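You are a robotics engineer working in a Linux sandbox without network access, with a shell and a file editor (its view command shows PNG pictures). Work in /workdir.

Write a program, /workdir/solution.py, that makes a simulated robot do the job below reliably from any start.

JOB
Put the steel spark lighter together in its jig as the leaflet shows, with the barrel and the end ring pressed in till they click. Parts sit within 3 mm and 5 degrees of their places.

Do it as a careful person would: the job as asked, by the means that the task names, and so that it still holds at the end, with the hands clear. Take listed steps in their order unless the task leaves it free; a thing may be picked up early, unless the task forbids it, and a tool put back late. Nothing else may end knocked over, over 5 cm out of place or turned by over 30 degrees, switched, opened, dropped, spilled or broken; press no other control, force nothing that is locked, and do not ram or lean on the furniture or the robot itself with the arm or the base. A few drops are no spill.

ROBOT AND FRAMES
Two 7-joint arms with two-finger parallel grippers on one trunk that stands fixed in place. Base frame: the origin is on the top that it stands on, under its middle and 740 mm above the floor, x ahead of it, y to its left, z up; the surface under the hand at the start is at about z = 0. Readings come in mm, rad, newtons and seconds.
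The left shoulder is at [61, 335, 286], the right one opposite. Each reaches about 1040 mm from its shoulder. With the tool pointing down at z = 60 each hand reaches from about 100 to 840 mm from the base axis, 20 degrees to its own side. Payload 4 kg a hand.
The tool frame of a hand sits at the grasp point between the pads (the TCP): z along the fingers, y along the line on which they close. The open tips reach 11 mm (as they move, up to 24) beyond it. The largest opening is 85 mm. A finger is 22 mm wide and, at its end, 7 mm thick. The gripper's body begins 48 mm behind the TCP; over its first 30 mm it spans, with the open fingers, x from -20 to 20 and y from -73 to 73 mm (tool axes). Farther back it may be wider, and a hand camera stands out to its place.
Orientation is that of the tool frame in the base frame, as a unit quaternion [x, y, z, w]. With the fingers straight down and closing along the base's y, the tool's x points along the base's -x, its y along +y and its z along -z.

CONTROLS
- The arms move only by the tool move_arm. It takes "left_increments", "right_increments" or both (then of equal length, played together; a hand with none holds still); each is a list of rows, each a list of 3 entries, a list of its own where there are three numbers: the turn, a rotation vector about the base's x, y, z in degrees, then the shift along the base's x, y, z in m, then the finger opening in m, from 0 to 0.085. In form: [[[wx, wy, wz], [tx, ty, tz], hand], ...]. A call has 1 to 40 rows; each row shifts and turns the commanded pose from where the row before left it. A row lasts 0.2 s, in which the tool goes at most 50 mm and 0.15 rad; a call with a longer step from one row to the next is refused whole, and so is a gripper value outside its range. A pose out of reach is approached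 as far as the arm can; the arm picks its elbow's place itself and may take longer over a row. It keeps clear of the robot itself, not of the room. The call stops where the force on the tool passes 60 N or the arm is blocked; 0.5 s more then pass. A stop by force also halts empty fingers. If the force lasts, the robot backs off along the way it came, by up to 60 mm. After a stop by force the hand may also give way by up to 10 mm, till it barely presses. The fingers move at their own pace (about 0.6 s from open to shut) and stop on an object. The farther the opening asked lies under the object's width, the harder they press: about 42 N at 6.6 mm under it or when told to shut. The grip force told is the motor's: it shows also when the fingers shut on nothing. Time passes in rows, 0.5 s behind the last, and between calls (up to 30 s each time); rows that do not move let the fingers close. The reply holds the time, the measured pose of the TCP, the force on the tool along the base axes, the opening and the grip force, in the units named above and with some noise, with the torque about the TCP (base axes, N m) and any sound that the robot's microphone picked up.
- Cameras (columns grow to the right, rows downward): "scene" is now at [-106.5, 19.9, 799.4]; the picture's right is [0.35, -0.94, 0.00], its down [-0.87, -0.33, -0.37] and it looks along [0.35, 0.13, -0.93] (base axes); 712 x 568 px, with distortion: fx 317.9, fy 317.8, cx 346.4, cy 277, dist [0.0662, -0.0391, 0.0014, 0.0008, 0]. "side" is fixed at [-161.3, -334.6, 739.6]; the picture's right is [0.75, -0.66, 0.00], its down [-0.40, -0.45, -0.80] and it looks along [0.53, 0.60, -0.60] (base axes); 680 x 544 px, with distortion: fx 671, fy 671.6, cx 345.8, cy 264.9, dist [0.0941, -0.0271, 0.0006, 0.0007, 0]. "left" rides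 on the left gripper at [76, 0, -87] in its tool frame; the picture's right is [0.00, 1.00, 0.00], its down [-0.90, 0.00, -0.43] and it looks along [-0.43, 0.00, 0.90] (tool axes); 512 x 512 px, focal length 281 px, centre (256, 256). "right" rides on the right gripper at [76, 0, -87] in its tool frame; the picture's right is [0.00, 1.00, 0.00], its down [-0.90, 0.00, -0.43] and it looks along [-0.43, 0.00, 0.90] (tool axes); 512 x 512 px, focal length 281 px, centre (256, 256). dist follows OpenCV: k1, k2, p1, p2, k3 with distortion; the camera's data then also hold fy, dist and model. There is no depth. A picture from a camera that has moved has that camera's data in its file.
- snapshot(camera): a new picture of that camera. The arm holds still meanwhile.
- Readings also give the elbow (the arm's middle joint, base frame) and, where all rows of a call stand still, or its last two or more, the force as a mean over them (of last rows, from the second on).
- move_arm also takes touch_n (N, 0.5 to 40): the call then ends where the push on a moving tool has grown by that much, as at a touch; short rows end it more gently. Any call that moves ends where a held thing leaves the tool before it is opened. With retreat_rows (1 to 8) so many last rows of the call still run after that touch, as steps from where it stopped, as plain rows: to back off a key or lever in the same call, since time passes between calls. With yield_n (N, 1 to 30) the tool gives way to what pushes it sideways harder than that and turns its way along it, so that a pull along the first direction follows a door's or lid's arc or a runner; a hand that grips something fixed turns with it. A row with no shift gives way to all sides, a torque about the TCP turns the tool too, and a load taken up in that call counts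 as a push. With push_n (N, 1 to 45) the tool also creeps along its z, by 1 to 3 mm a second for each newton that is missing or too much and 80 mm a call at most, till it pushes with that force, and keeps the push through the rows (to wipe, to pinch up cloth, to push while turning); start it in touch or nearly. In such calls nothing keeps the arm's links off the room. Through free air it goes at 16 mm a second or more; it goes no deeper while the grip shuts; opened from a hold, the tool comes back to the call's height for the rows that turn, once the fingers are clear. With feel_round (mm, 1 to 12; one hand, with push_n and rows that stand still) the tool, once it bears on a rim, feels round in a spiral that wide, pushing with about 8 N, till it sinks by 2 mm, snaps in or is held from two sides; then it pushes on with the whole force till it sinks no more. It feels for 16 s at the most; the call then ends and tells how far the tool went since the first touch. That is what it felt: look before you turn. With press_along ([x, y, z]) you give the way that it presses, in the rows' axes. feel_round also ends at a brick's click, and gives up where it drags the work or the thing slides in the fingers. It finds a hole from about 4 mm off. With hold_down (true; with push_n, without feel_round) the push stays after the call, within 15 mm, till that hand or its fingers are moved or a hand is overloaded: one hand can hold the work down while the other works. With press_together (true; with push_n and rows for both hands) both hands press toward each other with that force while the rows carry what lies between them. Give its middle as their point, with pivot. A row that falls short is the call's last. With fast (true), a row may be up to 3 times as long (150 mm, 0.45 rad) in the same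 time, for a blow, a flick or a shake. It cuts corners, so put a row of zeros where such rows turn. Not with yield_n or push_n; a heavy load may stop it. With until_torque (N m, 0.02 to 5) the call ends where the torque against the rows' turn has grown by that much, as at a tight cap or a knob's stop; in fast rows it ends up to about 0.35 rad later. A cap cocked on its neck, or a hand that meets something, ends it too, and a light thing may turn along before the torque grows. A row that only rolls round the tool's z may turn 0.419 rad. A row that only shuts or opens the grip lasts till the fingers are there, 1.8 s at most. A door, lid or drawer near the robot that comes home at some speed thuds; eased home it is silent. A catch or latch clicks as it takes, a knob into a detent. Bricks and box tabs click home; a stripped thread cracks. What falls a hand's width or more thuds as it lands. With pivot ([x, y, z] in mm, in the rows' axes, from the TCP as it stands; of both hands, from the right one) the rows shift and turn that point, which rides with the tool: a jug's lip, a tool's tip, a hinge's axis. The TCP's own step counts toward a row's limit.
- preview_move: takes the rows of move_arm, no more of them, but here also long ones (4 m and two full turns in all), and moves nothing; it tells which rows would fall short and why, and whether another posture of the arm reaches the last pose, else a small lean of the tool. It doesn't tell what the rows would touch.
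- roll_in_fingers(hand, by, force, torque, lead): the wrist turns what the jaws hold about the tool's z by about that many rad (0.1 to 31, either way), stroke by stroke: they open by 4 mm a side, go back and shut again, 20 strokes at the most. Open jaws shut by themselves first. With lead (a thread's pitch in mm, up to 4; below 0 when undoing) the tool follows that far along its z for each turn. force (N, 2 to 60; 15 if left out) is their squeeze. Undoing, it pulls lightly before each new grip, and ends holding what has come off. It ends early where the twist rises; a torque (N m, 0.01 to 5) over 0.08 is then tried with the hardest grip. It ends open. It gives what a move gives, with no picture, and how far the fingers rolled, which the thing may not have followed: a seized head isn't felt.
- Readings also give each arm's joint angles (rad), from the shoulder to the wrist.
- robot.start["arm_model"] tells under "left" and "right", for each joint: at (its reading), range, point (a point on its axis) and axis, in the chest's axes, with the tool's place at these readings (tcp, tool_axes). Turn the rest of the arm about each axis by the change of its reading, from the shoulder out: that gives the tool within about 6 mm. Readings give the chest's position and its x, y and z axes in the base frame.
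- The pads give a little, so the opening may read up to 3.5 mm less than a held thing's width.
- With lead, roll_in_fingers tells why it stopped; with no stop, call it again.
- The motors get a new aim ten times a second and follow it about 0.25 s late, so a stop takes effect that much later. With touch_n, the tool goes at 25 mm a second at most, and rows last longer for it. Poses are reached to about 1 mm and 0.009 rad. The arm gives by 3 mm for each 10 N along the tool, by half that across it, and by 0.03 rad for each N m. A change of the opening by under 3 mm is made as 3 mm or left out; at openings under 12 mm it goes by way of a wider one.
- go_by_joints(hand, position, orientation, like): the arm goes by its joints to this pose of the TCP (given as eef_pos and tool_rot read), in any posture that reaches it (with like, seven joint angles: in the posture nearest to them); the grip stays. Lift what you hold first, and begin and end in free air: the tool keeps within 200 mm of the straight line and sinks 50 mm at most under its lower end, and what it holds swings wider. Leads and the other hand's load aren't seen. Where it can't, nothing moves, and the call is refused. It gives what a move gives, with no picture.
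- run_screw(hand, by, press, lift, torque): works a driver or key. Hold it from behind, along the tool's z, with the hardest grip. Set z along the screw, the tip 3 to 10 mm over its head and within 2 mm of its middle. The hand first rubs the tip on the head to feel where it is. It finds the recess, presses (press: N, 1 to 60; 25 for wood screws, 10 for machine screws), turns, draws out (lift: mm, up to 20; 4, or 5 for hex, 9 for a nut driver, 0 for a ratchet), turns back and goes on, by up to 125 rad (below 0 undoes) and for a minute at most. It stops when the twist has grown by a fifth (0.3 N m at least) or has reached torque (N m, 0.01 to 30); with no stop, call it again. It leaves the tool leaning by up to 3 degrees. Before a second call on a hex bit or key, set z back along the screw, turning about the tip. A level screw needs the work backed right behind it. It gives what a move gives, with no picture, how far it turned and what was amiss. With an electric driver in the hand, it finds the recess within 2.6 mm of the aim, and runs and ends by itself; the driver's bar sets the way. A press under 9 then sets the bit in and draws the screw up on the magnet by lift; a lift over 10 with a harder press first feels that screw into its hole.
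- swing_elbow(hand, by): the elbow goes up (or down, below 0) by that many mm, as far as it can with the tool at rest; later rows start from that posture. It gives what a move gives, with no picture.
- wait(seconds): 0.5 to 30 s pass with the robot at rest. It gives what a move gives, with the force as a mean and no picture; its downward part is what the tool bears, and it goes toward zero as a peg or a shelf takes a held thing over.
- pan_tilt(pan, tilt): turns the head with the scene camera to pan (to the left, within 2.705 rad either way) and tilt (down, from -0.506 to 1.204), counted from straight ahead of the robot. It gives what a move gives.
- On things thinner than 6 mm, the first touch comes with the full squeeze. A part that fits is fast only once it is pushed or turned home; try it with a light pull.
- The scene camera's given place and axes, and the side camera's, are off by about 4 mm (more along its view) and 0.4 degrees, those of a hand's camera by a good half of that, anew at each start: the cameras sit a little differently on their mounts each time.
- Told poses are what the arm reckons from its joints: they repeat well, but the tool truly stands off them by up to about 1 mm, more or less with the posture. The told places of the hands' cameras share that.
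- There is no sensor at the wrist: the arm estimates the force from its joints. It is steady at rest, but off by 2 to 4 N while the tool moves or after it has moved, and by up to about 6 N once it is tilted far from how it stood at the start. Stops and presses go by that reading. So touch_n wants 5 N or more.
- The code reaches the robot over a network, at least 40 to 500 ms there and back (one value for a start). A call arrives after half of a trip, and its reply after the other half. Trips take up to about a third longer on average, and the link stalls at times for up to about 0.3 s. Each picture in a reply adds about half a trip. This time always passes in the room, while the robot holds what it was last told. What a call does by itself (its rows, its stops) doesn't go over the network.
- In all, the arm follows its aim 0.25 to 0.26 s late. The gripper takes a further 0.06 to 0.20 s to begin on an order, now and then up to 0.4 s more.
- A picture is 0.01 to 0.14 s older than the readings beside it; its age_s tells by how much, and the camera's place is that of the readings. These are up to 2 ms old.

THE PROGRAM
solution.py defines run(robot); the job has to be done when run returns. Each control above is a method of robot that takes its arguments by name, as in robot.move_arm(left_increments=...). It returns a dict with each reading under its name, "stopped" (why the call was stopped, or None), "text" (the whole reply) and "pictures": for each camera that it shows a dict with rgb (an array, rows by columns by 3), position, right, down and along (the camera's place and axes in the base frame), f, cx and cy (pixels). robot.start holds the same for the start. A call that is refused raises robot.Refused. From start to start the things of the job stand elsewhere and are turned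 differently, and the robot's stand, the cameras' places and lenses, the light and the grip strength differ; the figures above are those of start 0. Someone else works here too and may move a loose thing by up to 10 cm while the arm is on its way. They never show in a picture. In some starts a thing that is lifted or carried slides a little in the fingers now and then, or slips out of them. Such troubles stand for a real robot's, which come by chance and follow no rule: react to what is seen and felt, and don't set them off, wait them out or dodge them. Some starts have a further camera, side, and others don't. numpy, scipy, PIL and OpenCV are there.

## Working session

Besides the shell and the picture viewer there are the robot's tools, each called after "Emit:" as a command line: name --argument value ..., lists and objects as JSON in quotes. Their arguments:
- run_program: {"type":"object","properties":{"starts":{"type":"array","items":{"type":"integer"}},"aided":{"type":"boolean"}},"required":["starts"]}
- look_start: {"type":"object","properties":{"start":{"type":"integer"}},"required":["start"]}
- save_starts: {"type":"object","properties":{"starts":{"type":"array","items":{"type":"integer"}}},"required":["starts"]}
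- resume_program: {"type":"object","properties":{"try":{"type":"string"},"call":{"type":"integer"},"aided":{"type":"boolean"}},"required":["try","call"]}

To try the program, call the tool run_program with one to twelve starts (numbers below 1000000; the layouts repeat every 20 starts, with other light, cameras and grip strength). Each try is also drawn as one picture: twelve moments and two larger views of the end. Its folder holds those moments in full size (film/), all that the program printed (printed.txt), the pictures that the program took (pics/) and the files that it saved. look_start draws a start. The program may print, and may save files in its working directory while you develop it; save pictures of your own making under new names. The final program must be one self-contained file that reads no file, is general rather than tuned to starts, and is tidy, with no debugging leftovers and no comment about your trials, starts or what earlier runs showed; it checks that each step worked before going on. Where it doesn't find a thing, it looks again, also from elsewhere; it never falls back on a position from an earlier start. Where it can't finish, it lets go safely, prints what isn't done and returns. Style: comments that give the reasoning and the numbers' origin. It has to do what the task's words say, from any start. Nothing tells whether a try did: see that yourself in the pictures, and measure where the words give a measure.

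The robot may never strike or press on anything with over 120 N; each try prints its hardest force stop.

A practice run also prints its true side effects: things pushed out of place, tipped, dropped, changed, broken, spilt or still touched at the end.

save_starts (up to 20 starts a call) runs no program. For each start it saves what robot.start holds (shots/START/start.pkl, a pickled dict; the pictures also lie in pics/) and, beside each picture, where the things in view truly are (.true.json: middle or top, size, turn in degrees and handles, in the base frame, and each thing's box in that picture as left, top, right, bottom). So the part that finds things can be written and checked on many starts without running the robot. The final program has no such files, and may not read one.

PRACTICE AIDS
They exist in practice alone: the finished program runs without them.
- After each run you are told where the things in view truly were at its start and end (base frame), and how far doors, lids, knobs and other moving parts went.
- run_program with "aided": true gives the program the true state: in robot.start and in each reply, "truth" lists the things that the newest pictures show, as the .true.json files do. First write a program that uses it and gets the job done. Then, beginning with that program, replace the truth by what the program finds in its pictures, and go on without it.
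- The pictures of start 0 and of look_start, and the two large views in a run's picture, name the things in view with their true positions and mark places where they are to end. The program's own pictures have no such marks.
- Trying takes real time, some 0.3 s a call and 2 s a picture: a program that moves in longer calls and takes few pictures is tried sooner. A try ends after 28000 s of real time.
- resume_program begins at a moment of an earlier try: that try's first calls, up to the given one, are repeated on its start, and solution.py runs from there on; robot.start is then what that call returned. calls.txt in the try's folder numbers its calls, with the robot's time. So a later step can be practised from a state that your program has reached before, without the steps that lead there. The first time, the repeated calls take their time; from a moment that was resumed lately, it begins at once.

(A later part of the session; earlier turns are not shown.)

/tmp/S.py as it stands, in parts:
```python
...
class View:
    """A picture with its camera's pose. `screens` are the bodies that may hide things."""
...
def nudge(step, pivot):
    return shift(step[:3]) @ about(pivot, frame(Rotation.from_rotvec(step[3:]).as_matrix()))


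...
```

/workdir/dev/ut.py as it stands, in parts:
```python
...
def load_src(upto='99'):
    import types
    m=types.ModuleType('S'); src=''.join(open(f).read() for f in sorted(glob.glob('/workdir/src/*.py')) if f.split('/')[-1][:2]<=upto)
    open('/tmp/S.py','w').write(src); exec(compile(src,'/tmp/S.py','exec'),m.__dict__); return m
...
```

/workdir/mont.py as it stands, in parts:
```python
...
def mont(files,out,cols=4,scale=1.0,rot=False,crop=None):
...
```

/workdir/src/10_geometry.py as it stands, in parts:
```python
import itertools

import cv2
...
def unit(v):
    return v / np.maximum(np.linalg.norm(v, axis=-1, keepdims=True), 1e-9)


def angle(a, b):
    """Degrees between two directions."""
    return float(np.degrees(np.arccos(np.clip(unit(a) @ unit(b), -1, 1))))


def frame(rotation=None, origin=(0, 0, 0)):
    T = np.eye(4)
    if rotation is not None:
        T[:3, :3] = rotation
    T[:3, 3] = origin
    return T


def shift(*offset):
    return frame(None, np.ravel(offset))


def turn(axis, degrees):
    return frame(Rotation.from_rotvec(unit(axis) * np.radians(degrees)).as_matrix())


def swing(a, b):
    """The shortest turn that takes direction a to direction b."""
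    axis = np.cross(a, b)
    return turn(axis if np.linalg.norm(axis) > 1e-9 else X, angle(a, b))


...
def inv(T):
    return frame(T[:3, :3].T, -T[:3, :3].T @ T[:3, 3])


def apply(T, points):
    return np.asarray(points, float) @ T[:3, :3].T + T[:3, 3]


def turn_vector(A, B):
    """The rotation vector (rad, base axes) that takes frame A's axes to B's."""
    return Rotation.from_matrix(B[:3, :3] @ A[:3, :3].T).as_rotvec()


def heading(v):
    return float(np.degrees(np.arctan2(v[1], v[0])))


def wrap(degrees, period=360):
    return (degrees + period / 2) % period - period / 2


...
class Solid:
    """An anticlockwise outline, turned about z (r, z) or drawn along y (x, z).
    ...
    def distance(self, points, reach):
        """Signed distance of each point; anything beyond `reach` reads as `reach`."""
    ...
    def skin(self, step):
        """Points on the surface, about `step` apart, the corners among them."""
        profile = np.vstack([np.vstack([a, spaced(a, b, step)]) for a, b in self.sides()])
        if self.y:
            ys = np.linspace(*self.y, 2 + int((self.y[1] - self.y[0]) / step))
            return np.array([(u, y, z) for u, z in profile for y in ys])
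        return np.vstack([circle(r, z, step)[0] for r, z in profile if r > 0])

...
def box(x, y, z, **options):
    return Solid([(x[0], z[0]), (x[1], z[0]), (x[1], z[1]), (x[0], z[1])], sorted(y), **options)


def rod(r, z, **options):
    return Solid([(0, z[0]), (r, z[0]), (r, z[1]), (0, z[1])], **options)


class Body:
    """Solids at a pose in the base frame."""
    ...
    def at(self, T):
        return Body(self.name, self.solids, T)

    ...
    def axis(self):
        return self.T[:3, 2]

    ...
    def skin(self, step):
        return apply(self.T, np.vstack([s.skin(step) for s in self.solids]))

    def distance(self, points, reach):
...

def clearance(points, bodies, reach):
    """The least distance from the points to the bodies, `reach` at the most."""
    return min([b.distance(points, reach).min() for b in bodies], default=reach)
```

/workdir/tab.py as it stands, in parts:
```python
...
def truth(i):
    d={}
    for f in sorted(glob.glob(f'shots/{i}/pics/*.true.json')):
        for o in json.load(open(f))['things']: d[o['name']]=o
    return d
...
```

View /workdir/a.png

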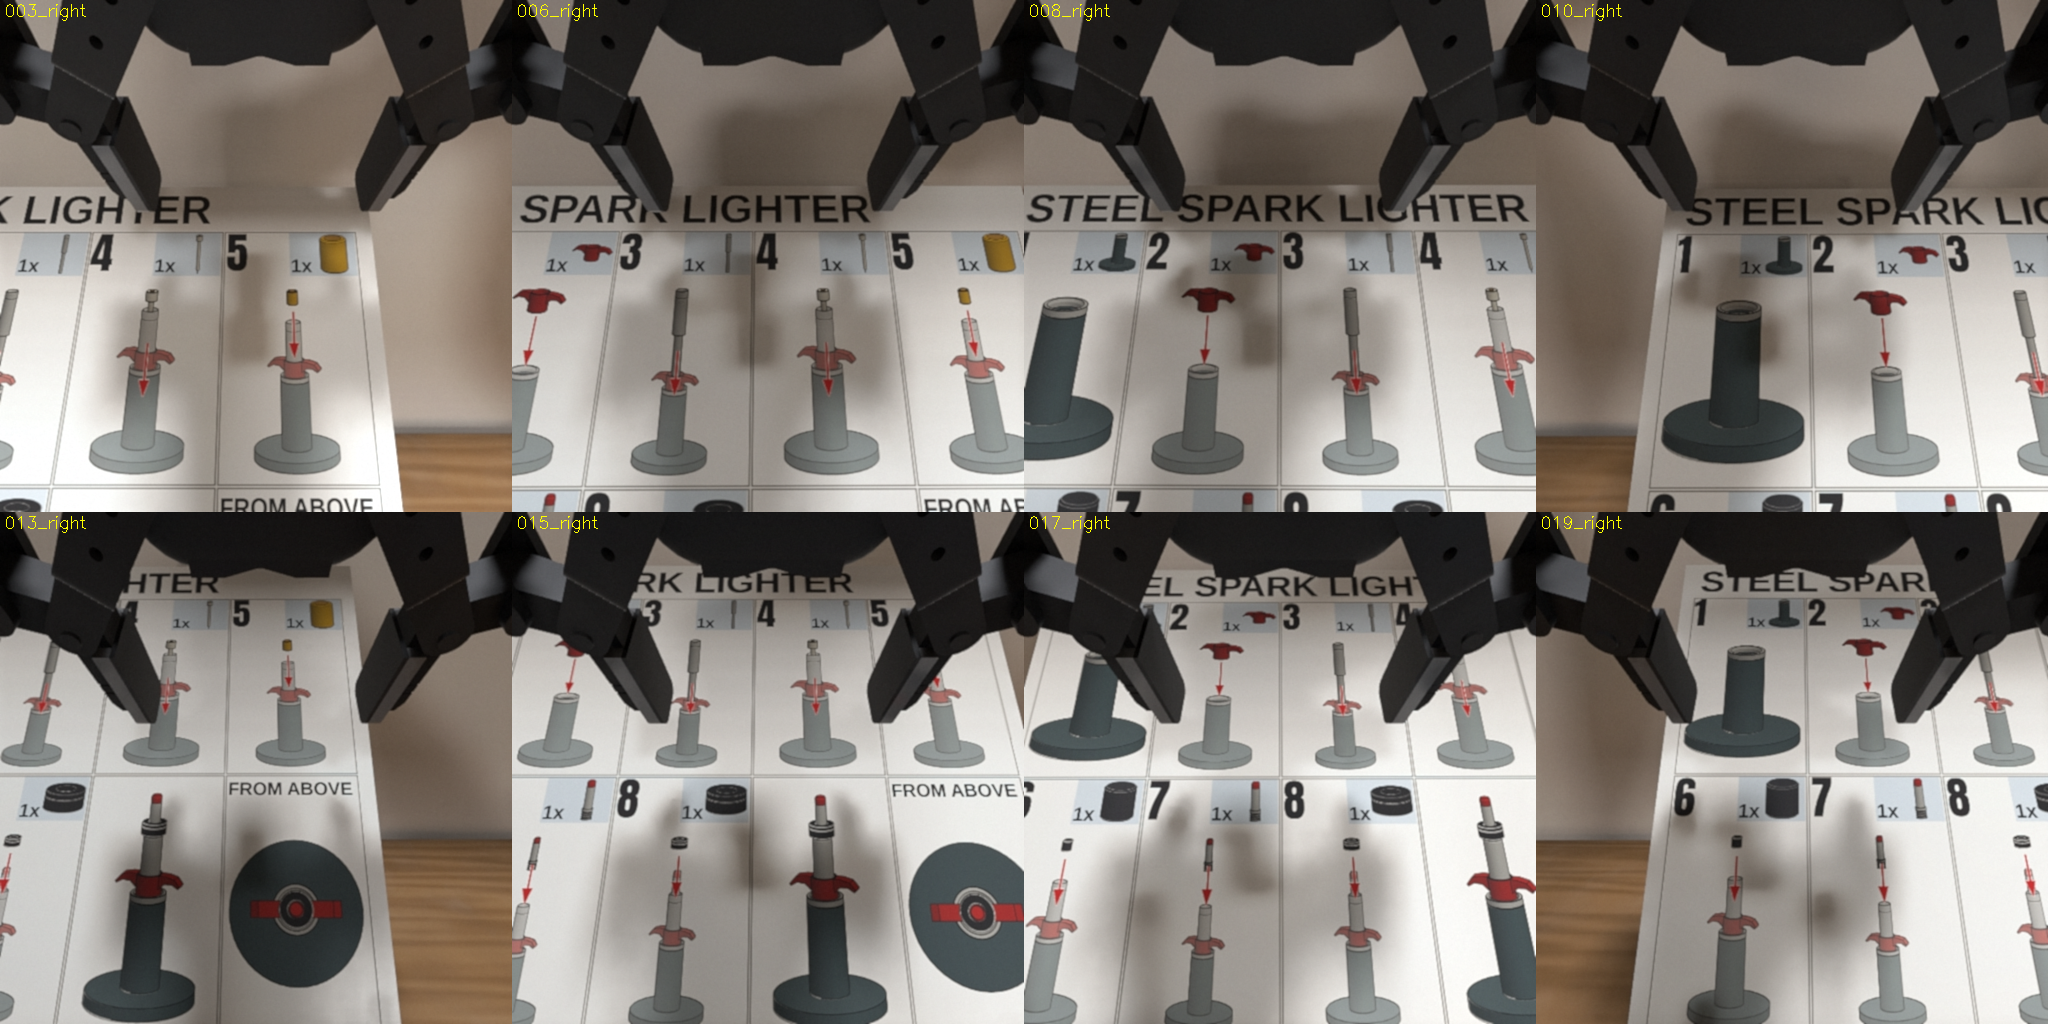

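View /workdir/b.png

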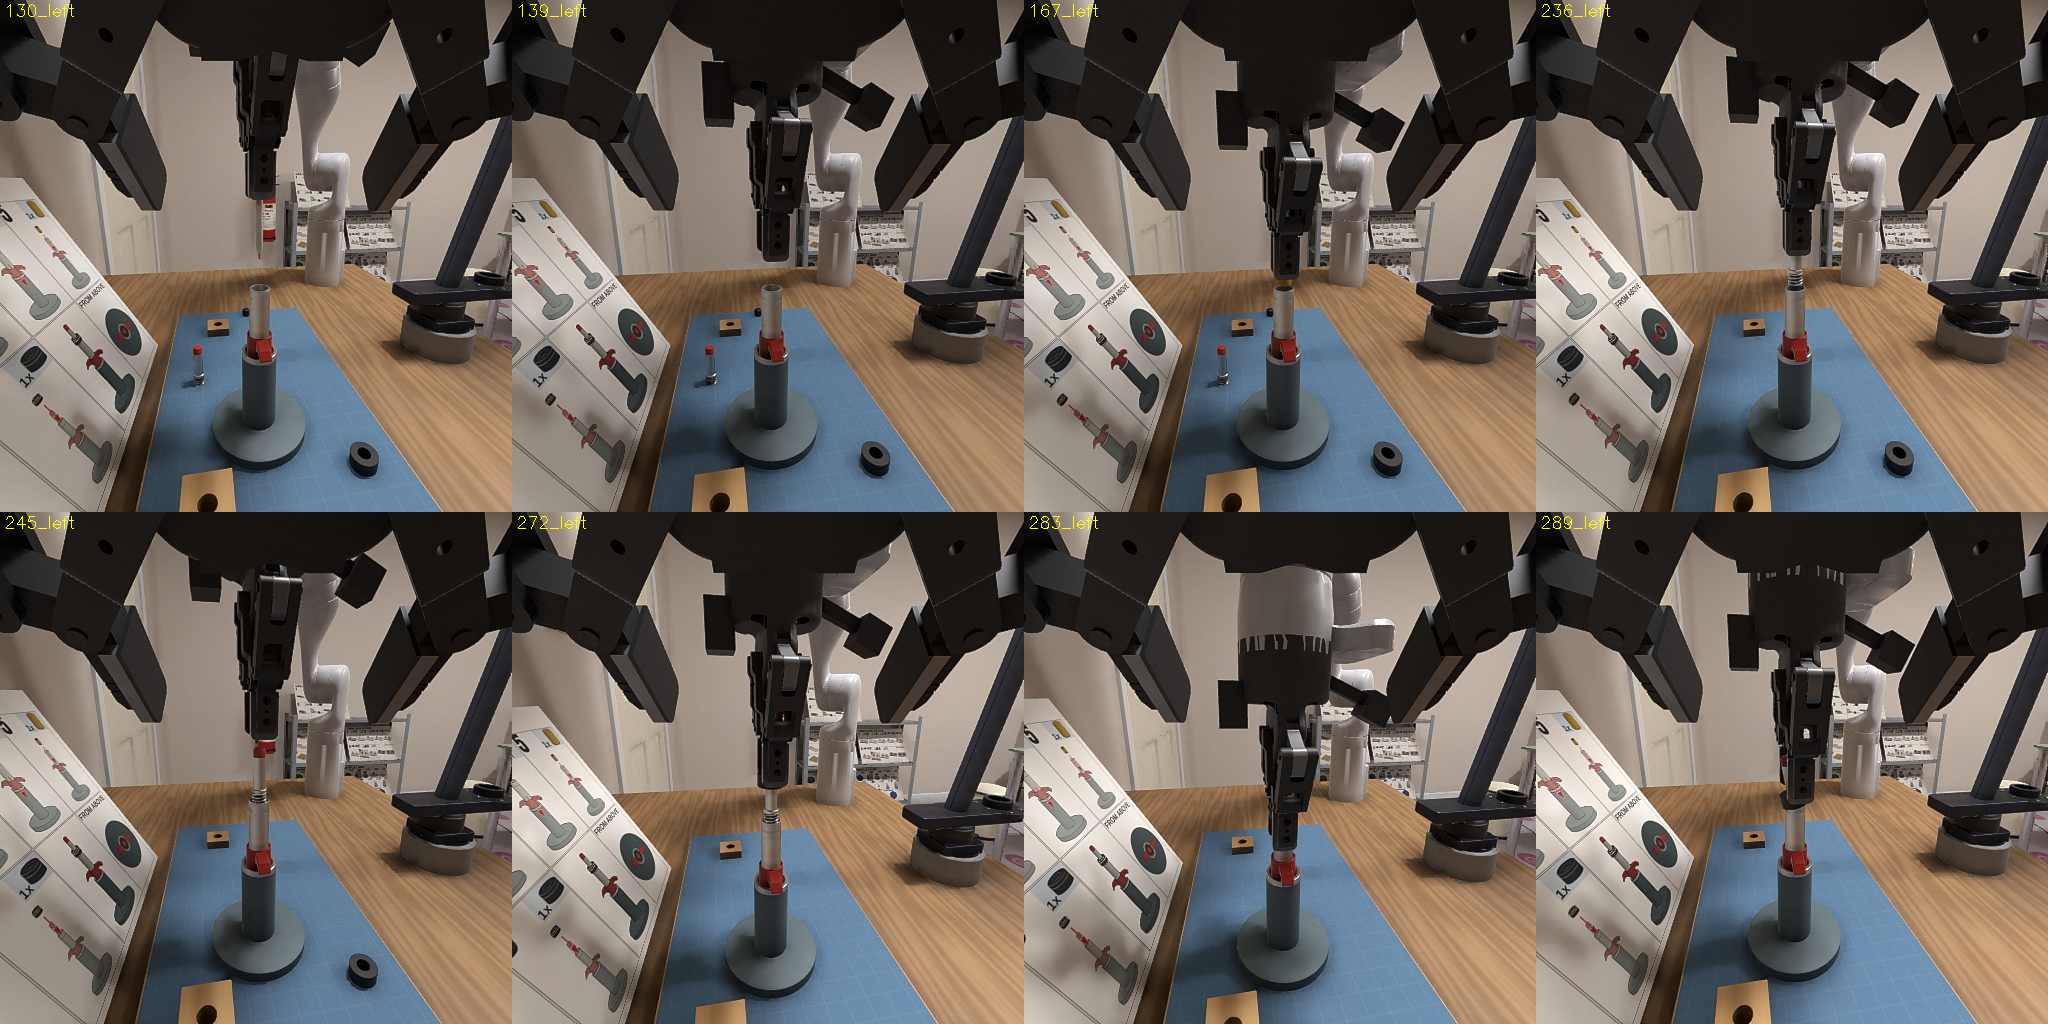

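```bash
cd /workdir && df -h . | tail -1 && python3 - <<'EOF'
import re
s=open('src/10_geometry.py').read()
s=s.replace("import itertools\n","import functools\nimport itertools\n")
s=s.replace('''            ys = np.linspace(*self.y, 2 + int((self.y[1] - self.y[0]) / step))
            return np.array([(u, y, z) for u, z in profile for y in ys])
''','''            xs, ys, zs = (np.linspace(a, b, 2 + int((b - a) / step)) for a, b in zip(self.low, self.high))
            ends = np.array(list(itertools.product(xs[1:-1], self.y, zs[1:-1]))).reshape(-1, 3)
            return np.vstack([[(u, y, z) for u, z in profile for y in ys], ends[self.distance(ends, 1) <= 0]])
''')
s=s[:s.index("\n\ndef clearance")]
open('src/10_geometry.py','w').write(s)
EOF
cat > src/20_shapes.py <<'EOF'


# --------------------------------------------------------------------------
# The kit and the robot. All sizes (mm) are measured in close hand-camera
# pictures. A part's origin is the middle of its foot, z runs up its axis.
# --------------------------------------------------------------------------

def wing(sign):
    outline = [(11.5, 14.5), (16, 17.5), (21, 18.5), (27, 17), (31.5, 13), (32.5, 14), (28, 21), (20, 23), (11.5, 23)]
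    return Solid([(sign * x, z) for x, z in outline][::sign], (-5.3, 5.3), marks=[5, 6] if sign > 0 else [3, 2], colour="red")


SHAPES = {name: Body(name, solids) for name, solids in {
    "jig": [rod(48, (0, 10), marks=[1, 2]),
            Solid([(6.8, 10), (16, 10), (16, 92), (13, 92), (13, 86), (6.8, 86)], marks=[1, 2, 3, 5])],
    "grip": [Solid([(7, 0), (12, 0), (12, 24), (10.2, 24), (10.2, 4), (7, 4)], marks=[1, 2, 3, 5], colour="red"),
             wing(1), wing(-1)],
    "barrel": [Solid([(4, 0), (6, 0), (6, 76), (9.5, 77), (9.5, 142), (8, 142), (8, 80), (4, 80)], marks=[1, 3, 4, 5])],
    "electrode": [Solid([(0, 0), (0.7, 0), (0.7, 5), (3.5, 9), (3.5, 76), (0, 76)], marks=[], colour="white"),
                  Solid([(0, 76), (7, 76), (7, 86), (3, 86), (0, 86)], marks=[1, 2, 3], colour="white")],
    "crystal": [Solid([(0, 0), (4.5, 0), (7, 0), (7, 18), (4.5, 18), (0, 18)], marks=[1, 2, 3, 4], colour="yellow")],
    "slug": [rod(7, (0, 14), colour="black")],
    "plunger": [Solid([(0, 0), (6.8, 0), (6.8, 15), (5.2, 15), (5.2, 44), (0, 44)], marks=[1, 2]),
                Solid([(0, 44), (5.5, 44), (5.5, 51), (4, 53), (0, 53)], marks=[1, 3], colour="red")],
    "ring": [Solid([(10, 0), (12.5, 0), (12.5, 12), (6, 12), (6, 8), (10, 8)], marks=[0, 1, 2, 3], colour="black")],
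    # The board with its rack and its holder block; x points away from the robot.
    "board": [box((-120, 120), (-280, 280), (0, 11)),
              box((44.5, 80.5), (75.5, 179), (11, 56)),
              box((30, 66), (-223, -187), (11, 27))],
    # The leaflet stands like a tent; its origin is the middle of its front edge.
    "leaflet": [Solid([(0, 0), (193, 0), (96.5, 265)], (-210, 210))],
    "table": [box((-2000, 2000), (-2000, 2000), (-100, 0))],
    # The head's mast with its foot plate, and the columns that the arms stand on.
    "robot": [Solid([(-110, 0), (80, 0), (80, 125), (20, 135), (-70, 860), (-200, 860)], (-45, 45)),
              box((5, 115), (275, 385), (0, 345)), box((5, 115), (-385, -275), (0, 345))],
}.items()}

DOWN = frame(np.diag([-1.0, 1.0, -1.0]))
LENS = np.array([76, 0, -87.0])


def fingertip(gap):
    """How far the tips reach beyond the TCP at that gap, as found by touching the table."""
    return float(np.interp(gap, [0, 14, 25, 45, 65, 85], [23.9, 24.4, 23.7, 22.1, 17.6, 11.1]))


@functools.lru_cache(None)
def hand_shape(gap):
    """The hand's envelope in the tool frame: fingers first, the camera last."""
    t, g = fingertip(gap), gap / 2
    solids = [box((-x, x), (side * g, side * y), z) for x, y, z in [
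        (11, g + 7.5, (t - 6, t)), (11, g + 14.5, (t - 36, t - 5)),
        (14, min(g + 36, 75), (t - 52, t - 36)), (18, 75, (-92, t - 50))] for side in (1, -1)]
    return Body("hand", solids + [
        box((-20, 20), (-42, 42), (-100, -48)), rod(40, (-340, -98)), box((-56, -31), (-32, 32), (-118, -80)),
        box((35, 80), (-48, 48), (-166, -135)), box((35, 99), (-12, 12), (-113, -80))])


@functools.lru_cache(None)
def hand_points(gap):
    """Points on the hand: close together on the fingers, which go among the small parts."""
    return np.vstack([s.skin(4 if i < 4 else 12) for i, s in enumerate(hand_shape(gap).solids)])
EOF
cat > src/40_arms.py <<'EOF'


# --------------------------------------------------------------------------
# Arms: reach, routes and moves
# --------------------------------------------------------------------------

class Setback(Exception):
    """A step didn't work out; the message says what was seen or felt."""


# Link lengths from the robot's arm model; a link is at most 50 mm in radius.
UPPER_ARM, FOREARM, WRIST, LINK_RADIUS = 421, 314, 309.5, 50
# The least gap (mm) kept from each thing: about twice the error of its place.
MARGINS = {"table": 1, "board": 1, "leaflet": 4, "robot": 15, "hand": 15, "link": 15}
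PART_MARGIN = 2.5
# Routes keep this much more, and stay above the tallest loose part (the plunger
# on the board, 64 mm), in case someone has put it elsewhere.
ROUTE_ROOM, ROUTE_FLOOR = 12, 75


def eased(A, B, spin, mm, degrees=8):
    """Poses from A to B that start and end slowly, with steps of at most mm and degrees.

    The tool's axis swings the short way while the tool spins about it by `spin`.
    """
    tilt = Rotation.from_matrix(swing(A[:3, 2], B[:3, 2])[:3, :3]).as_rotvec()
    line = (B - A)[:3, 3]
    rows = max(np.linalg.norm(line) / mm, np.hypot(np.degrees(np.linalg.norm(tilt)), spin) / degrees)
    n = int(np.ceil(rows)) + 2
    speeds = np.r_[0.35, 0.7, np.ones(max(n - 3, 0)), 0.7, 0.35] if rows > 1 else np.ones(1)
    return [frame(Rotation.from_rotvec(s * tilt).as_matrix() @ A[:3, :3], A[:3, 3] + s * line) @ turn(Z, s * spin)
            for s in np.cumsum(speeds) / speeds.sum()]


class Arm:
    """One arm. `readings` and `world` (bodies by name) are shared with the other one."""

    def __init__(self, robot, side, readings, world):
        self.robot, self.side, self.readings, self.world = robot, side, readings, world
        self.sign = 1 if side == "left" else -1
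        self.shoulder = np.array([60.0, 330 * self.sign, 286])
        self.other = None
        self.opening = 85          # the opening last asked for
        self.load = None           # the held part, in the tool frame
        self.mount = np.eye(4)     # from the camera's told pose to its true one
        self.heard = ""

    def read(self, what):
        return np.array(self.readings[f"{self.side}_{what}"], float)

    @property
    def T(self):
        return frame(Rotation.from_quat(self.read("tool_rot")).as_matrix(), self.read("eef_pos"))

    @property
    def gap(self):
        return int(np.clip(np.round(self.read("finger_gap")), 0, 85))

    def posture(self, T):
        """Elbow, wrist and the last joint's roll (degrees) with the elbow held high."""
        wrist = apply(T, (0, 0, -WRIST))
        span, line = np.linalg.norm(wrist - self.shoulder), unit(wrist - self.shoulder)
        along = np.clip((span ** 2 + UPPER_ARM ** 2 - FOREARM ** 2) / (2 * span), -UPPER_ARM, UPPER_ARM)
        elbow = self.shoulder + along * line + np.sqrt(UPPER_ARM ** 2 - along ** 2) * unit(Z - line[2] * line)
        hinge = np.cross(wrist - elbow, T[:3, 2]) @ T[:3, :3]
        return elbow, wrist, float(np.degrees(np.arctan2(-hinge[0], -hinge[1])))

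    def strain(self, T):
        """0 in an easy posture, rising to 1 a little short of the joints' ends."""
        elbow, wrist, roll = self.posture(T)
        span, bend = np.linalg.norm(wrist - self.shoulder), angle(wrist - elbow, T[:3, 2])
        twist = angle(np.cross(elbow - self.shoulder, wrist - elbow), np.cross(wrist - elbow, T[:3, 2]))
        # The joints allow spans of 262 to 722 mm, a bend of 117 and a roll of 175
        # degrees; with the wrist nearly straight, its joints would whip round.
        return max(0, (span - 640) / 65, (330 - span) / 50, (bend - 98) / 12, (45 - bend) / 20,
                   (twist - 70) / 40, (abs(roll) - 125) / 38)

    def bodies(self):
        """The arm as it stands, as an obstacle for the other one."""
        joints = [self.shoulder, self.read("elbow"), apply(self.T, (0, 0, -WRIST))]
        links = [Body("link", [rod(LINK_RADIUS, (-30, np.linalg.norm(b - a) + 30))], shift(a) @ swing(Z, b - a))
                 for a, b in zip(joints, joints[1:])]
        return links + [hand_shape(self.gap).at(self.T)]

    def obstacles(self, skip=(), other=True):
        return [b for b in self.world.values() if b.name not in skip] + (self.other.bodies() if other else [])

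    def room(self, poses, gap, obstacles, load=None, reach=ROUTE_ROOM):
        """What is left over the margins at the tightest of the poses, `reach` at the most."""
        local = hand_points(gap) if load is None else np.vstack([hand_points(gap), load.skin(6)])
        points = np.vstack([apply(T, local) for T in poses])
        joints = [self.posture(T)[:2] for T in poses]
        bones = np.vstack([np.vstack([np.linspace(self.shoulder, e, 9)[4:], np.linspace(e, w, 9)]) for e, w in joints])
        least = reach
        for body in obstacles:
            margin = MARGINS.get(body.name, PART_MARGIN)
            least = min(least, body.distance(points, reach + margin).min() - margin)
            if body.name in ("leaflet", "robot", "hand", "link"):
                margin += LINK_RADIUS
                least = min(least, body.distance(bones, reach + margin).min() - margin)
            if least < 0:
                break
        return least

    def play(self, poses, rest=0, **options):
        """Run the poses as rows, counted from the measured pose. False if the call ended early."""
        poses = [self.T] + list(poses)
        poses += poses[-1:] * rest
        rows = [[np.degrees(turn_vector(A, B)).tolist(), ((B - A)[:3, 3] / 1000).tolist(), self.opening / 1000]
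                for A, B in zip(poses, poses[1:])]
        for i in range(0, len(rows), 40):
            reply = self.robot.move_arm(**{self.side + "_increments": rows[i:i + 40]}, **options)
            self.readings.update(reply)
            self.heard += "".join(line for line in reply["text"].splitlines() if line.startswith("heard"))
            if reply["stopped"] or "out of reach" in reply["text"]:
                return False
        return True

    def slide(self, goal, mm=15, rest=0, **options):
        """Go straight to a pose nearby."""
        left = inv(swing(self.T[:3, 2], goal[:3, 2]) @ self.T) @ goal
        return self.play(eased(self.T, goal, heading(left[:3, 0]), mm), rest, **options)

    def set_fingers(self, opening):
        self.opening = opening
        self.play([], rest=2)

    def settle(self, goal, point=(0, 0, 0), within=0.5, tries=4):
        """Creep up on a pose till `point` (tool frame) is that near to its place.

        Friction leaves the joints up to 0.7 mm short of their aim and then lets
        them jump, so only a part of what is missing is asked for each time.
        """
        for _ in range(tries):
            here, miss = apply(self.T, point), apply(goal, point) - apply(self.T, point)
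            twist = turn_vector(self.T, goal)
            if np.linalg.norm(miss * [1, 1, 0.5]) < within and np.linalg.norm(twist) < np.radians(0.6):
                break
            share = 1 if np.linalg.norm(miss) > 2 else 0.7
            self.slide(nudge(share * np.r_[miss, twist], here) @ self.T, rest=1)

    def route(self, goal):
        """Rows' poses to the goal: direct if that is free, else up, across and down."""
        start = self.T
        roll = self.posture(start)[2]
        joint = self.sign * np.degrees(self.read("joint angles")[6])
        # The last joint can't pass its ends, so the spin goes the way that keeps it between them.
        swung = frame((swing(start[:3, 2], goal[:3, 2]) @ start)[:3, :3], goal[:3, 3])
        spin = self.posture(goal)[2] - (joint + wrap(roll - joint) + wrap(self.posture(swung)[2] - roll))
        gap, obstacles = max(self.gap, self.opening), self.obstacles()
        local = hand_points(gap) if self.load is None else np.vstack([hand_points(gap), self.load.skin(6)])
        mm = 45 if self.load is None else 25
        top = max(start[2, 3], goal[2, 3])
        for height in [None] + list(np.arange(top, max(top, 400) + 1, 20)):
            A, B = (T if height is None else shift(0, 0, height - T[2, 3]) @ T for T in (start, goal))
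            across = [A] + eased(A, B, spin, 15)
            if min(apply(T, local)[:, 2].min() for T in across) < ROUTE_FLOOR:
                continue
            if self.room(across, gap, obstacles, self.load) < ROUTE_ROOM:
                continue
            if self.room(eased(B, goal, 0, 12), gap, obstacles, self.load) < 0:
                break
            return eased(start, A, 0, mm) + eased(A, B, spin, mm) + eased(B, goal, 0, mm)
        raise Setback(f"the {self.side} hand has no free way")

    def travel(self, goal):
        if not self.play(self.route(goal)) or np.linalg.norm((self.T - goal)[:3, 3]) > 8:
            raise Setback(f"the {self.side} hand was stopped on its way")

    def look(self):
        picture = self.robot.snapshot(camera=self.side)["pictures"][self.side]
        fingers = Body("hand", hand_shape(self.gap).solids[:9], self.T)
        return View(picture, self.mount, [fingers] + self.other.bodies())


def stance(target, distance, azimuth, elevation, pitch=0, aside=0):
    """The tool pose whose camera sees the target from that way, with the tool pitched toward it."""
    T = turn(Z, azimuth + 180) @ DOWN @ turn(Y, -pitch)
    eye = target + apply(turn(Z, azimuth) @ turn(Y, -elevation), (distance, aside, 0))
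    return shift(eye) @ T @ shift(-LENS)
EOF
cat > dev/rec.py <<'EOF'


# ---- dev recorder ----
import pickle as _pk, traceback as _tb, time as _tm
np.set_printoptions(precision=2, suppress=True, linewidth=200)
LOG = []
class _Rec:
    def __init__(s, r): s._r = r; s.start = r.start; s.Refused = r.Refused; s.n = 0; s.truth = {}; s.clock = 0; s.upd(r.start)
    def upd(s, rep):
        for o in rep.get('truth') or []: s.truth[o['name'].split()[-1]] = o
        s.clock = rep.get('clock', s.clock)
    def __getattr__(s, name):
        f = getattr(s._r, name)
        def g(**k):
            s.n += 1
            rep = f(**k); s.upd(rep)
            for c, p in (rep.get('pictures') or {}).items(): p['n'] = (s.n, c)
            LOG.append(('call', s.n, name, k, {a: b for a, b in rep.items() if a != 'pictures'}))
            odd = [l[:260] for l in rep['text'].split('\n') if l.startswith(('heard', 'stopped in')) or 'out of reach' in l]
            if odd: print('   #%d t=%.0f' % (s.n, s.clock), odd)
            return rep
        return g
_vinit = View.__init__
def _vi(self, picture, *a, **k):
    _vinit(self, picture, *a, **k); self.n = picture.get('n')
View.__init__ = _vi
def _b(b): return (b.name, b.T.copy(), len(b.solids), 2 * b.solids[0].low[1] if b.name == 'hand' else 0)
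def _v(v): return dict(n=v.n, T=v.T.copy(), told=v.told, screens=[_b(b) for b in v.screens if b.name != 'link'])
_run = run
def run(robot):
    global R
    R = _Rec(robot)
    for c, p in robot.start['pictures'].items(): p['n'] = (0, c)
    try: _run(R)
    except Exception: print(_tb.format_exc())
    print('END t=%.0f calls=%d cpu=%.0f' % (R.clock, R.n, _tm.process_time()))
    _pk.dump(LOG, open('log.pkl', 'wb'))
EOF
cat > dev/collect.py <<'EOF'


def run(robot):
    readings, world = dict(robot.start), {n: SHAPES[n].at(np.eye(4)) for n in ("table", "robot")}
    L, Rr = arms = [Arm(robot, s, readings, world) for s in ("left", "right")]
    L.other, Rr.other = Rr, L
    tr = robot.truth
    J = np.array(tr['jig']['centre']) * [1, 1, 0]
    world['jig'] = SHAPES['jig'].at(shift(J + [0, 0, 11])); world['board'] = SHAPES['board'].at(shift(J - [10, 0, 0]))
    o = tr['leaflet']; world['leaflet'] = SHAPES['leaflet'].at(shift(np.array(o['centre']) * [1, 1, 0]) @ turn(Z, o['yaw'] + 90) @ shift(-96.5, 0, 0))
    world['barrel'] = SHAPES['barrel'].at(shift(J + [52.3, 98, 11])); world['electrode'] = SHAPES['electrode'].at(shift(J + [52.6, 158, 11]))
    def shot(a, tag):
        v = a.look(); e, w, roll = a.posture(a.T)
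        LOG.append(('shot', tag, a.side, _v(v), a.T))
        print(tag, a.side, 't', readings['clock'], 'roll %.0f j7 %.0f' % (roll, a.sign * np.degrees(a.read('joint angles')[6])), 'elbow off %.0f' % np.linalg.norm(e - a.read('elbow')), 'strain %.2f' % a.strain(a.T))
    B = J - [10, 0, 0]
    def park(a): a.travel(shift(390, a.sign * max(440, a.sign * B[1] + 400), 330) @ turn(Z, 180) @ DOWN)
    for a in arms: park(a)
    for a in arms:
        a.travel(stance(B + [85, 150 * a.sign, 0], 430, 0, 90)); shot(a, 'survey')
        az = heading(J - a.shoulder)
        for d in (-110, 0, 110):
            a.travel(stance(J + [0, 0, 60], 250, az + d, 68, aside=d * .3)); shot(a, 'calib')
        for n in ('grip', 'crystal', 'slug', 'plunger', 'ring', 'barrel', 'electrode'):
            if n not in tr: continue
            c = np.array(tr[n]['centre'], float)
            if n in ('barrel', 'electrode'): c[2] = tr[n]['foot_top_z'][1] - 20
            mine = a.sign * c[1] > 0
            if np.linalg.norm((c - a.shoulder)[:2]) < 300: mine = False
            if np.linalg.norm((c - a.other.shoulder)[:2]) < 300: mine = True
            if not mine: continue
            best = None
            for d in (190, 220, 260, 300):
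                for az in range(0, 360, 20):
                    P = [stance(c, d, az, 62, aside=s) for s in (-45, 45)]
                    cost = max(a.strain(T) for T in P) * 2 + abs(wrap(a.posture(P[0])[2] - a.posture(a.T)[2])) / 300
                    if max(a.strain(T) for T in P) > 1 or (best and cost > best[0]): continue
                    if a.room(P, 85, a.obstacles()) < 12: continue
                    trail = np.vstack([np.linspace(c, apply(T, LENS), 60)[5:] for T in P])
                    if min(world[k].distance(trail, 20).min() for k in ('jig', 'barrel', 'electrode', 'leaflet') if k != n) < 12: continue
                    best = (cost, P)
                if best: break
            if not best: print('no view', n); continue
            for T in best[1]: a.travel(T); shot(a, n)
        park(a)
    LOG.append(('truth', dict(tr)))
EOF
cat src/[1-4]*.py dev/collect.py dev/rec.py > solution.py
python3 - <<'EOF'
import sys; sys.path.insert(0,'/workdir')
from dev.ut import *
S=load_src()
for i in range(4):
    s=pickle.load(open(f'shots/{i}/start.pkl','rb'))
    for side in('left','right'):
        a=S.Arm(None,side,s,{})
        e,w,r=a.posture(a.T); print(side,e,a.read('elbow'),round(r),round(a.sign*np.degrees(a.read('joint angles')[6])),a.strain(a.T))
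print(len(S.hand_points(30)))
T=S.stance(np.array([0,0,0.]),200,0,64.5,20); print(T)
for n in (0.5,1.01,1.9,2.5,7):
    P=S.eased(np.eye(4),S.shift(n*10,0,0),0,10); print(np.diff([0]+[p[0,3] for p in P]))
EOF
```

```text
/dev/vda        252G  1.6G   80G   2% /
left [150.16 355.95 696.41] [164.1 316.  692.9] -164 -155 1.018094845485626
right [ 160.87 -226.26  681.35] [ 163.9 -231.1  681. ] -134 -134 0.24200235601199588
left [155.94 284.47 693.39] [193.2 347.9 684.9] 155 142 0.7813598821584092
right [ 137.67 -297.34  698.48] [ 170.9 -360.   691.2] -157 -145 0.8471292680118447
left [188.13 347.91 686.63] [227.1 223.9 657. ] -172 -147 1.2379783231325863
right [ 193.72 -246.94  676.46] [ 232.  -300.1  668.9] -148 -137 0.6093154522198985
left [111.96 314.95 703.51] [126.  357.  701.1] 164 156 1.0222022783216933
right [ 189.7  -255.61  679.56] [ 225.9 -311.   672. ] -150 -139 0.6652339091185949
2034
[[  0.94  -0.    -0.34 -15.07]
 [ -0.    -1.     0.     0.  ]
 [ -0.34   0.    -0.94 124.76]
 [  0.     0.     0.     1.  ]]
[5.]
[1.14 2.28 3.26 2.28 1.14]
[2.15 4.29 6.13 4.29 2.15]
[2.13 4.27 6.1  6.1  4.27 2.13]
[3.02 6.05 8.64 8.64 8.64 8.64 8.64 8.64 6.05 3.02]
```

Emit:
run_program --starts '[10,1]' --aided true

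```text
start 10: the program ran to its end; ended at 131 s after 49 calls; force stops 0; side effects: none; picture: runs/009_start10/film.png
truly, at the start (base frame, mm): finger grip middle [330.0, 115.0, 23.0], turned -5.0 degrees; long electrode middle [418.0, 78.0, 54.0], turned -90.0 degrees; piezo crystal middle [302.0, -4.0, 20.0], turned -138.0 degrees; striker slug middle [495.0, -299.0, 7.0], turned -22.0 degrees; push plunger middle [502.0, -215.0, 13.0], turned -70.0 degrees; steel barrel middle [417.0, 18.0, 82.0], turned -90.0 degrees; end ring middle [226.0, -210.0, 12.0], turned 153.0 degrees; spark lighter leaflet middle [619.0, -96.0, 133.0], turned -90.0 degrees; upright jig middle [365.0, -80.0, 57.0], turned -90.0 degrees; spark lighter board middle [355.0, -80.0, 28.0], turned -90.0 degrees
truly, at the end (base frame, mm): finger grip middle [330.0, 115.0, 23.0], turned -5.0 degrees; long electrode middle [418.0, 78.0, 54.0], turned -90.0 degrees; piezo crystal middle [302.0, -4.0, 20.0], turned -138.0 degrees; striker slug middle [495.0, -299.0, 7.0], turned -22.0 degrees; push plunger middle [502.0, -215.0, 13.0], turned -70.0 degrees; steel barrel middle [417.0, 18.0, 82.0], turned -90.0 degrees; end ring middle [226.0, -210.0, 12.0], turned 153.0 degrees
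survey left t 16.8 roll -41 j7 -41 elbow off 12 strain 0.00
calib left t 23.7 roll 109 j7 90 elbow off 101 strain 0.00
calib left t 29.2 roll 0 j7 -5 elbow off 30 strain 0.00
calib left t 34.6 roll -109 j7 -102 elbow off 31 strain 0.00
grip left t 39.9 roll -6 j7 -12 elbow off 26 strain 0.48
grip left t 43.0 roll 9 j7 4 elbow off 23 strain 0.46
ring left t 47.8 roll -36 j7 -39 elbow off 20 strain 0.00
ring left t 50.9 roll -29 j7 -32 elbow off 23 strain 0.00
barrel left t 54.8 roll -25 j7 -25 elbow off 10 strain 0.00
barrel left t 57.8 roll -16 j7 -16 elbow off 7 strain 0.00
electrode left t 60.8 roll -20 j7 -21 elbow off 9 strain 0.00
electrode left t 64.2 roll -8 j7 -9 elbow off 8 strain 0.00
survey right t 71.8 roll 18 j7 21 elbow off 24 strain 0.00
calib right t 76.2 roll 109 j7 124 elbow off 75 strain 0.00
calib right t 81.6 roll -0 j7 35 elbow off 184 strain 0.00
calib right t 87.2 roll -110 j7 -51 elbow off 326 strain 0.00
crystal right t 92.2 roll -12 j7 34 elbow off 217 strain 0.16
crystal right t 95.2 roll -0 j7 46 elbow off 213 strain 0.21
slug right t 104.0 roll 148 j7 159 elbow off 45 strain 0.60
slug right t 107.0 roll 139 j7 149 elbow off 44 strain 0.37
plunger right t 120.6 roll -140 j7 -88 elbow off 287 strain 0.39
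plunger right t 124.0 roll -150 j7 -91 elbow off 307 strain 0.65
END t=131 calls=49 cpu=2

start 1: the program ran to its end; ended at 111 s after 48 calls; force stops 0; side effects: none; picture: runs/009_start1/film.png
truly, at the start (base frame, mm): finger grip middle [208.0, 187.0, 12.0], turned 90.0 degrees; long electrode middle [418.0, 178.0, 54.0], turned -90.0 degrees; piezo crystal middle [486.0, 68.0, 9.0], turned -84.0 degrees; striker slug middle [374.0, -244.0, 18.0], turned 158.0 degrees; push plunger middle [380.0, -54.0, 37.0], turned 80.0 degrees; steel barrel middle [417.0, 118.0, 82.0], turned -90.0 degrees; end ring middle [290.0, -167.0, 17.0], turned 57.0 degrees; spark lighter leaflet middle [617.0, 28.0, 133.0], turned -89.0 degrees; upright jig middle [365.0, 20.0, 57.0], turned -90.0 degrees; spark lighter board middle [355.0, 20.0, 28.0], turned -90.0 degrees
truly, at the end (base frame, mm): finger grip middle [208.0, 187.0, 12.0], turned 90.0 degrees; long electrode middle [418.0, 178.0, 54.0], turned -90.0 degrees; piezo crystal middle [486.0, 68.0, 9.0], turned -84.0 degrees; striker slug middle [374.0, -244.0, 18.0], turned 158.0 degrees; push plunger middle [380.0, -54.0, 37.0], turned 80.0 degrees; steel barrel middle [417.0, 118.0, 82.0], turned -90.0 degrees; end ring middle [290.0, -167.0, 17.0], turned 57.0 degrees
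survey left t 15.8 roll -28 j7 -31 elbow off 21 strain 0.00
calib left t 21.9 roll 109 j7 84 elbow off 131 strain 0.00
calib left t 26.8 roll 0 j7 -10 elbow off 58 strain 0.00
calib left t 31.6 roll -110 j7 -109 elbow off 3 strain 0.00
crystal left t 40.8 roll 151 j7 119 elbow off 151 strain 0.67
crystal left t 43.3 roll 141 j7 112 elbow off 147 strain 0.41
ring left t 47.2 roll 115 j7 85 elbow off 143 strain 0.00
ring left t 49.6 roll 112 j7 87 elbow off 130 strain 0.00
barrel left t 53.5 roll 110 j7 92 elbow off 93 strain 0.00
barrel left t 55.9 roll 106 j7 86 elbow off 110 strain 0.00
electrode left t 59.6 roll 118 j7 96 elbow off 96 strain 0.01
electrode left t 62.1 roll 112 j7 89 elbow off 110 strain 0.00
survey right t 70.9 roll 33 j7 39 elbow off 36 strain 0.00
calib right t 74.5 roll 109 j7 119 elbow off 55 strain 0.00
calib right t 79.3 roll -0 j7 25 elbow off 135 strain 0.00
calib right t 84.2 roll -109 j7 -65 elbow off 246 strain 0.00
grip right t 87.7 roll -67 j7 -34 elbow off 185 strain 0.00
grip right t 93.4 roll -62 j7 -21 elbow off 210 strain 0.00
slug right t 98.5 roll -12 j7 20 elbow off 115 strain 0.55
slug right t 101.1 roll 4 j7 35 elbow off 108 strain 0.62
plunger right t 104.2 roll -24 j7 9 elbow off 155 strain 0.00
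plunger right t 106.8 roll -12 j7 22 elbow off 151 strain 0.08
END t=111 calls=48 cpu=2
```

View /workdir/runs/009_start10/film.png

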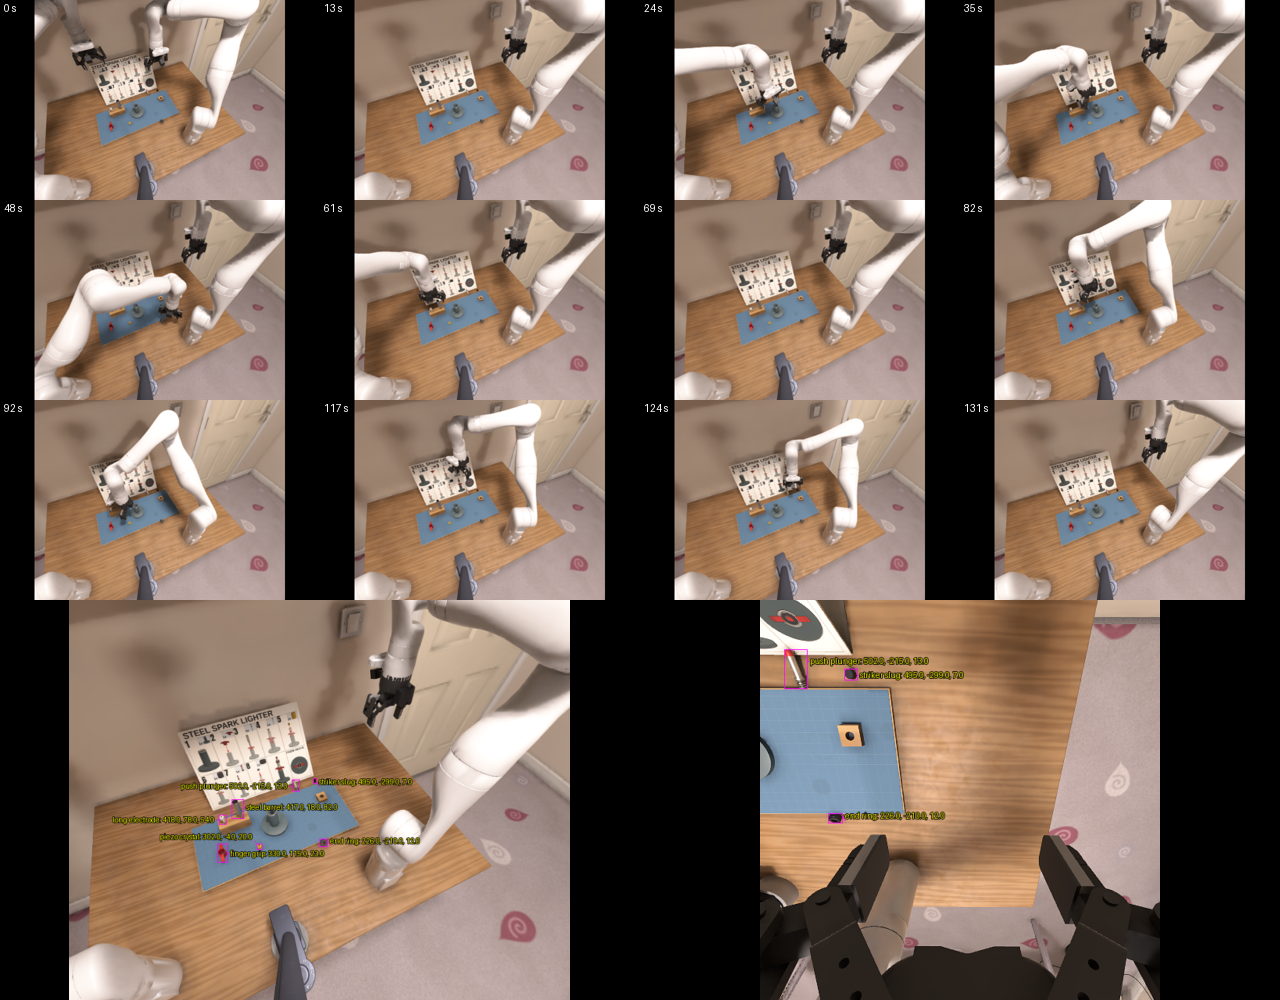

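```bash
cd /workdir; ls runs/009_start10/pics | grep png | tr '\n' ' '; python3 - <<'EOF'
from dev.ut import *
L=pickle.load(open('runs/009_start10/log.pkl','rb'))
for e in L:
    if e[0]=='call' and e[2]=='move_arm' and 'right_increments' in e[3]: print(e[1],np.degrees(e[4]['right_joint angles']).round(),e[4]['right_elbow'])
fs=[f'runs/009_start{s}/pics/%03d_%s.png'%e[3]['n'] for s in (10,1) for e in pickle.load(open(f'runs/009_start{s}/log.pkl','rb')) if e[0]=='shot' and e[1]=='survey']
mont(fs,'a.png',2,scale=1.8)
EOF
```

```text
000_left.png 000_right.png 000_scene.png 000_side.png 006_left.png 009_left.png 012_left.png 015_left.png 018_left.png 020_left.png 023_left.png 025_left.png 028_left.png 030_left.png 033_left.png 035_left.png 039_right.png 042_right.png 045_right.png 048_right.png 051_right.png 053_right.png 056_right.png 058_right.png 062_right.png 065_right.png 2 [-54.  10. -36.  94.   6.  78.  18.] [93.9, -388.0, 701.1]
28 [-29.   4. -49.  97.   3.  80. -21.] [78.0, -348.9, 705.8]
30 [   6.   18.  -41.  110.   14.   57. -124.] [188.8, -323.0, 686.0]
32 [ -3.  37. -67. 100.  36.  68. -35.] [306.1, -354.1, 627.1]
34 [-12.  54. -98. 110.  53.  84.  51.] [386.1, -408.9, 540.8]
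36 [ 10.  49. -63. 105.  51.  60. -34.] [372.0, -285.2, 565.1]
38 [ 21.  48. -62. 107.  50.  58. -46.] [349.9, -225.8, 573.0]
40 [  -2.   32.  -14.  112.   12.   38. -159.] [278.2, -344.2, 645.0]
42 [ -10.   36.  -13.  102.   11.   43. -149.] [302.0, -380.1, 627.1]
44 [-23.  49. -77.  88.  48.  81.  56.] [346.0, -459.8, 565.9]
45 [-18.  64. -78.  96.  65.  76.  88.] [413.9, -458.0, 473.1]
47 [-32.  63. -80. 107.  65.  74.  91.] [367.0, -537.1, 485.8]
49 [-77.  20. -72.  92.  19.  82.   4.] [81.0, -466.9, 682.9][ WARN:0@0.015] global loadsave.cpp:275 findDecoder imread_('runs/009_start10/pics/004_left.png'): can't open/read file: check file path/integrity
Traceback (most recent call last):
  File "<stdin>", line 6, in <module>
  File "/workdir/mont.py", line 8, in mont
    im=cv2.resize(im,None,fx=scale,fy=scale,interpolation=cv2.INTER_CUBIC)
cv2.error: OpenCV(4.12.0) /io/opencv/modules/imgproc/src/resize.cpp:4208: error: (-215:Assertion failed) !ssize.empty() in function 'resize'
```

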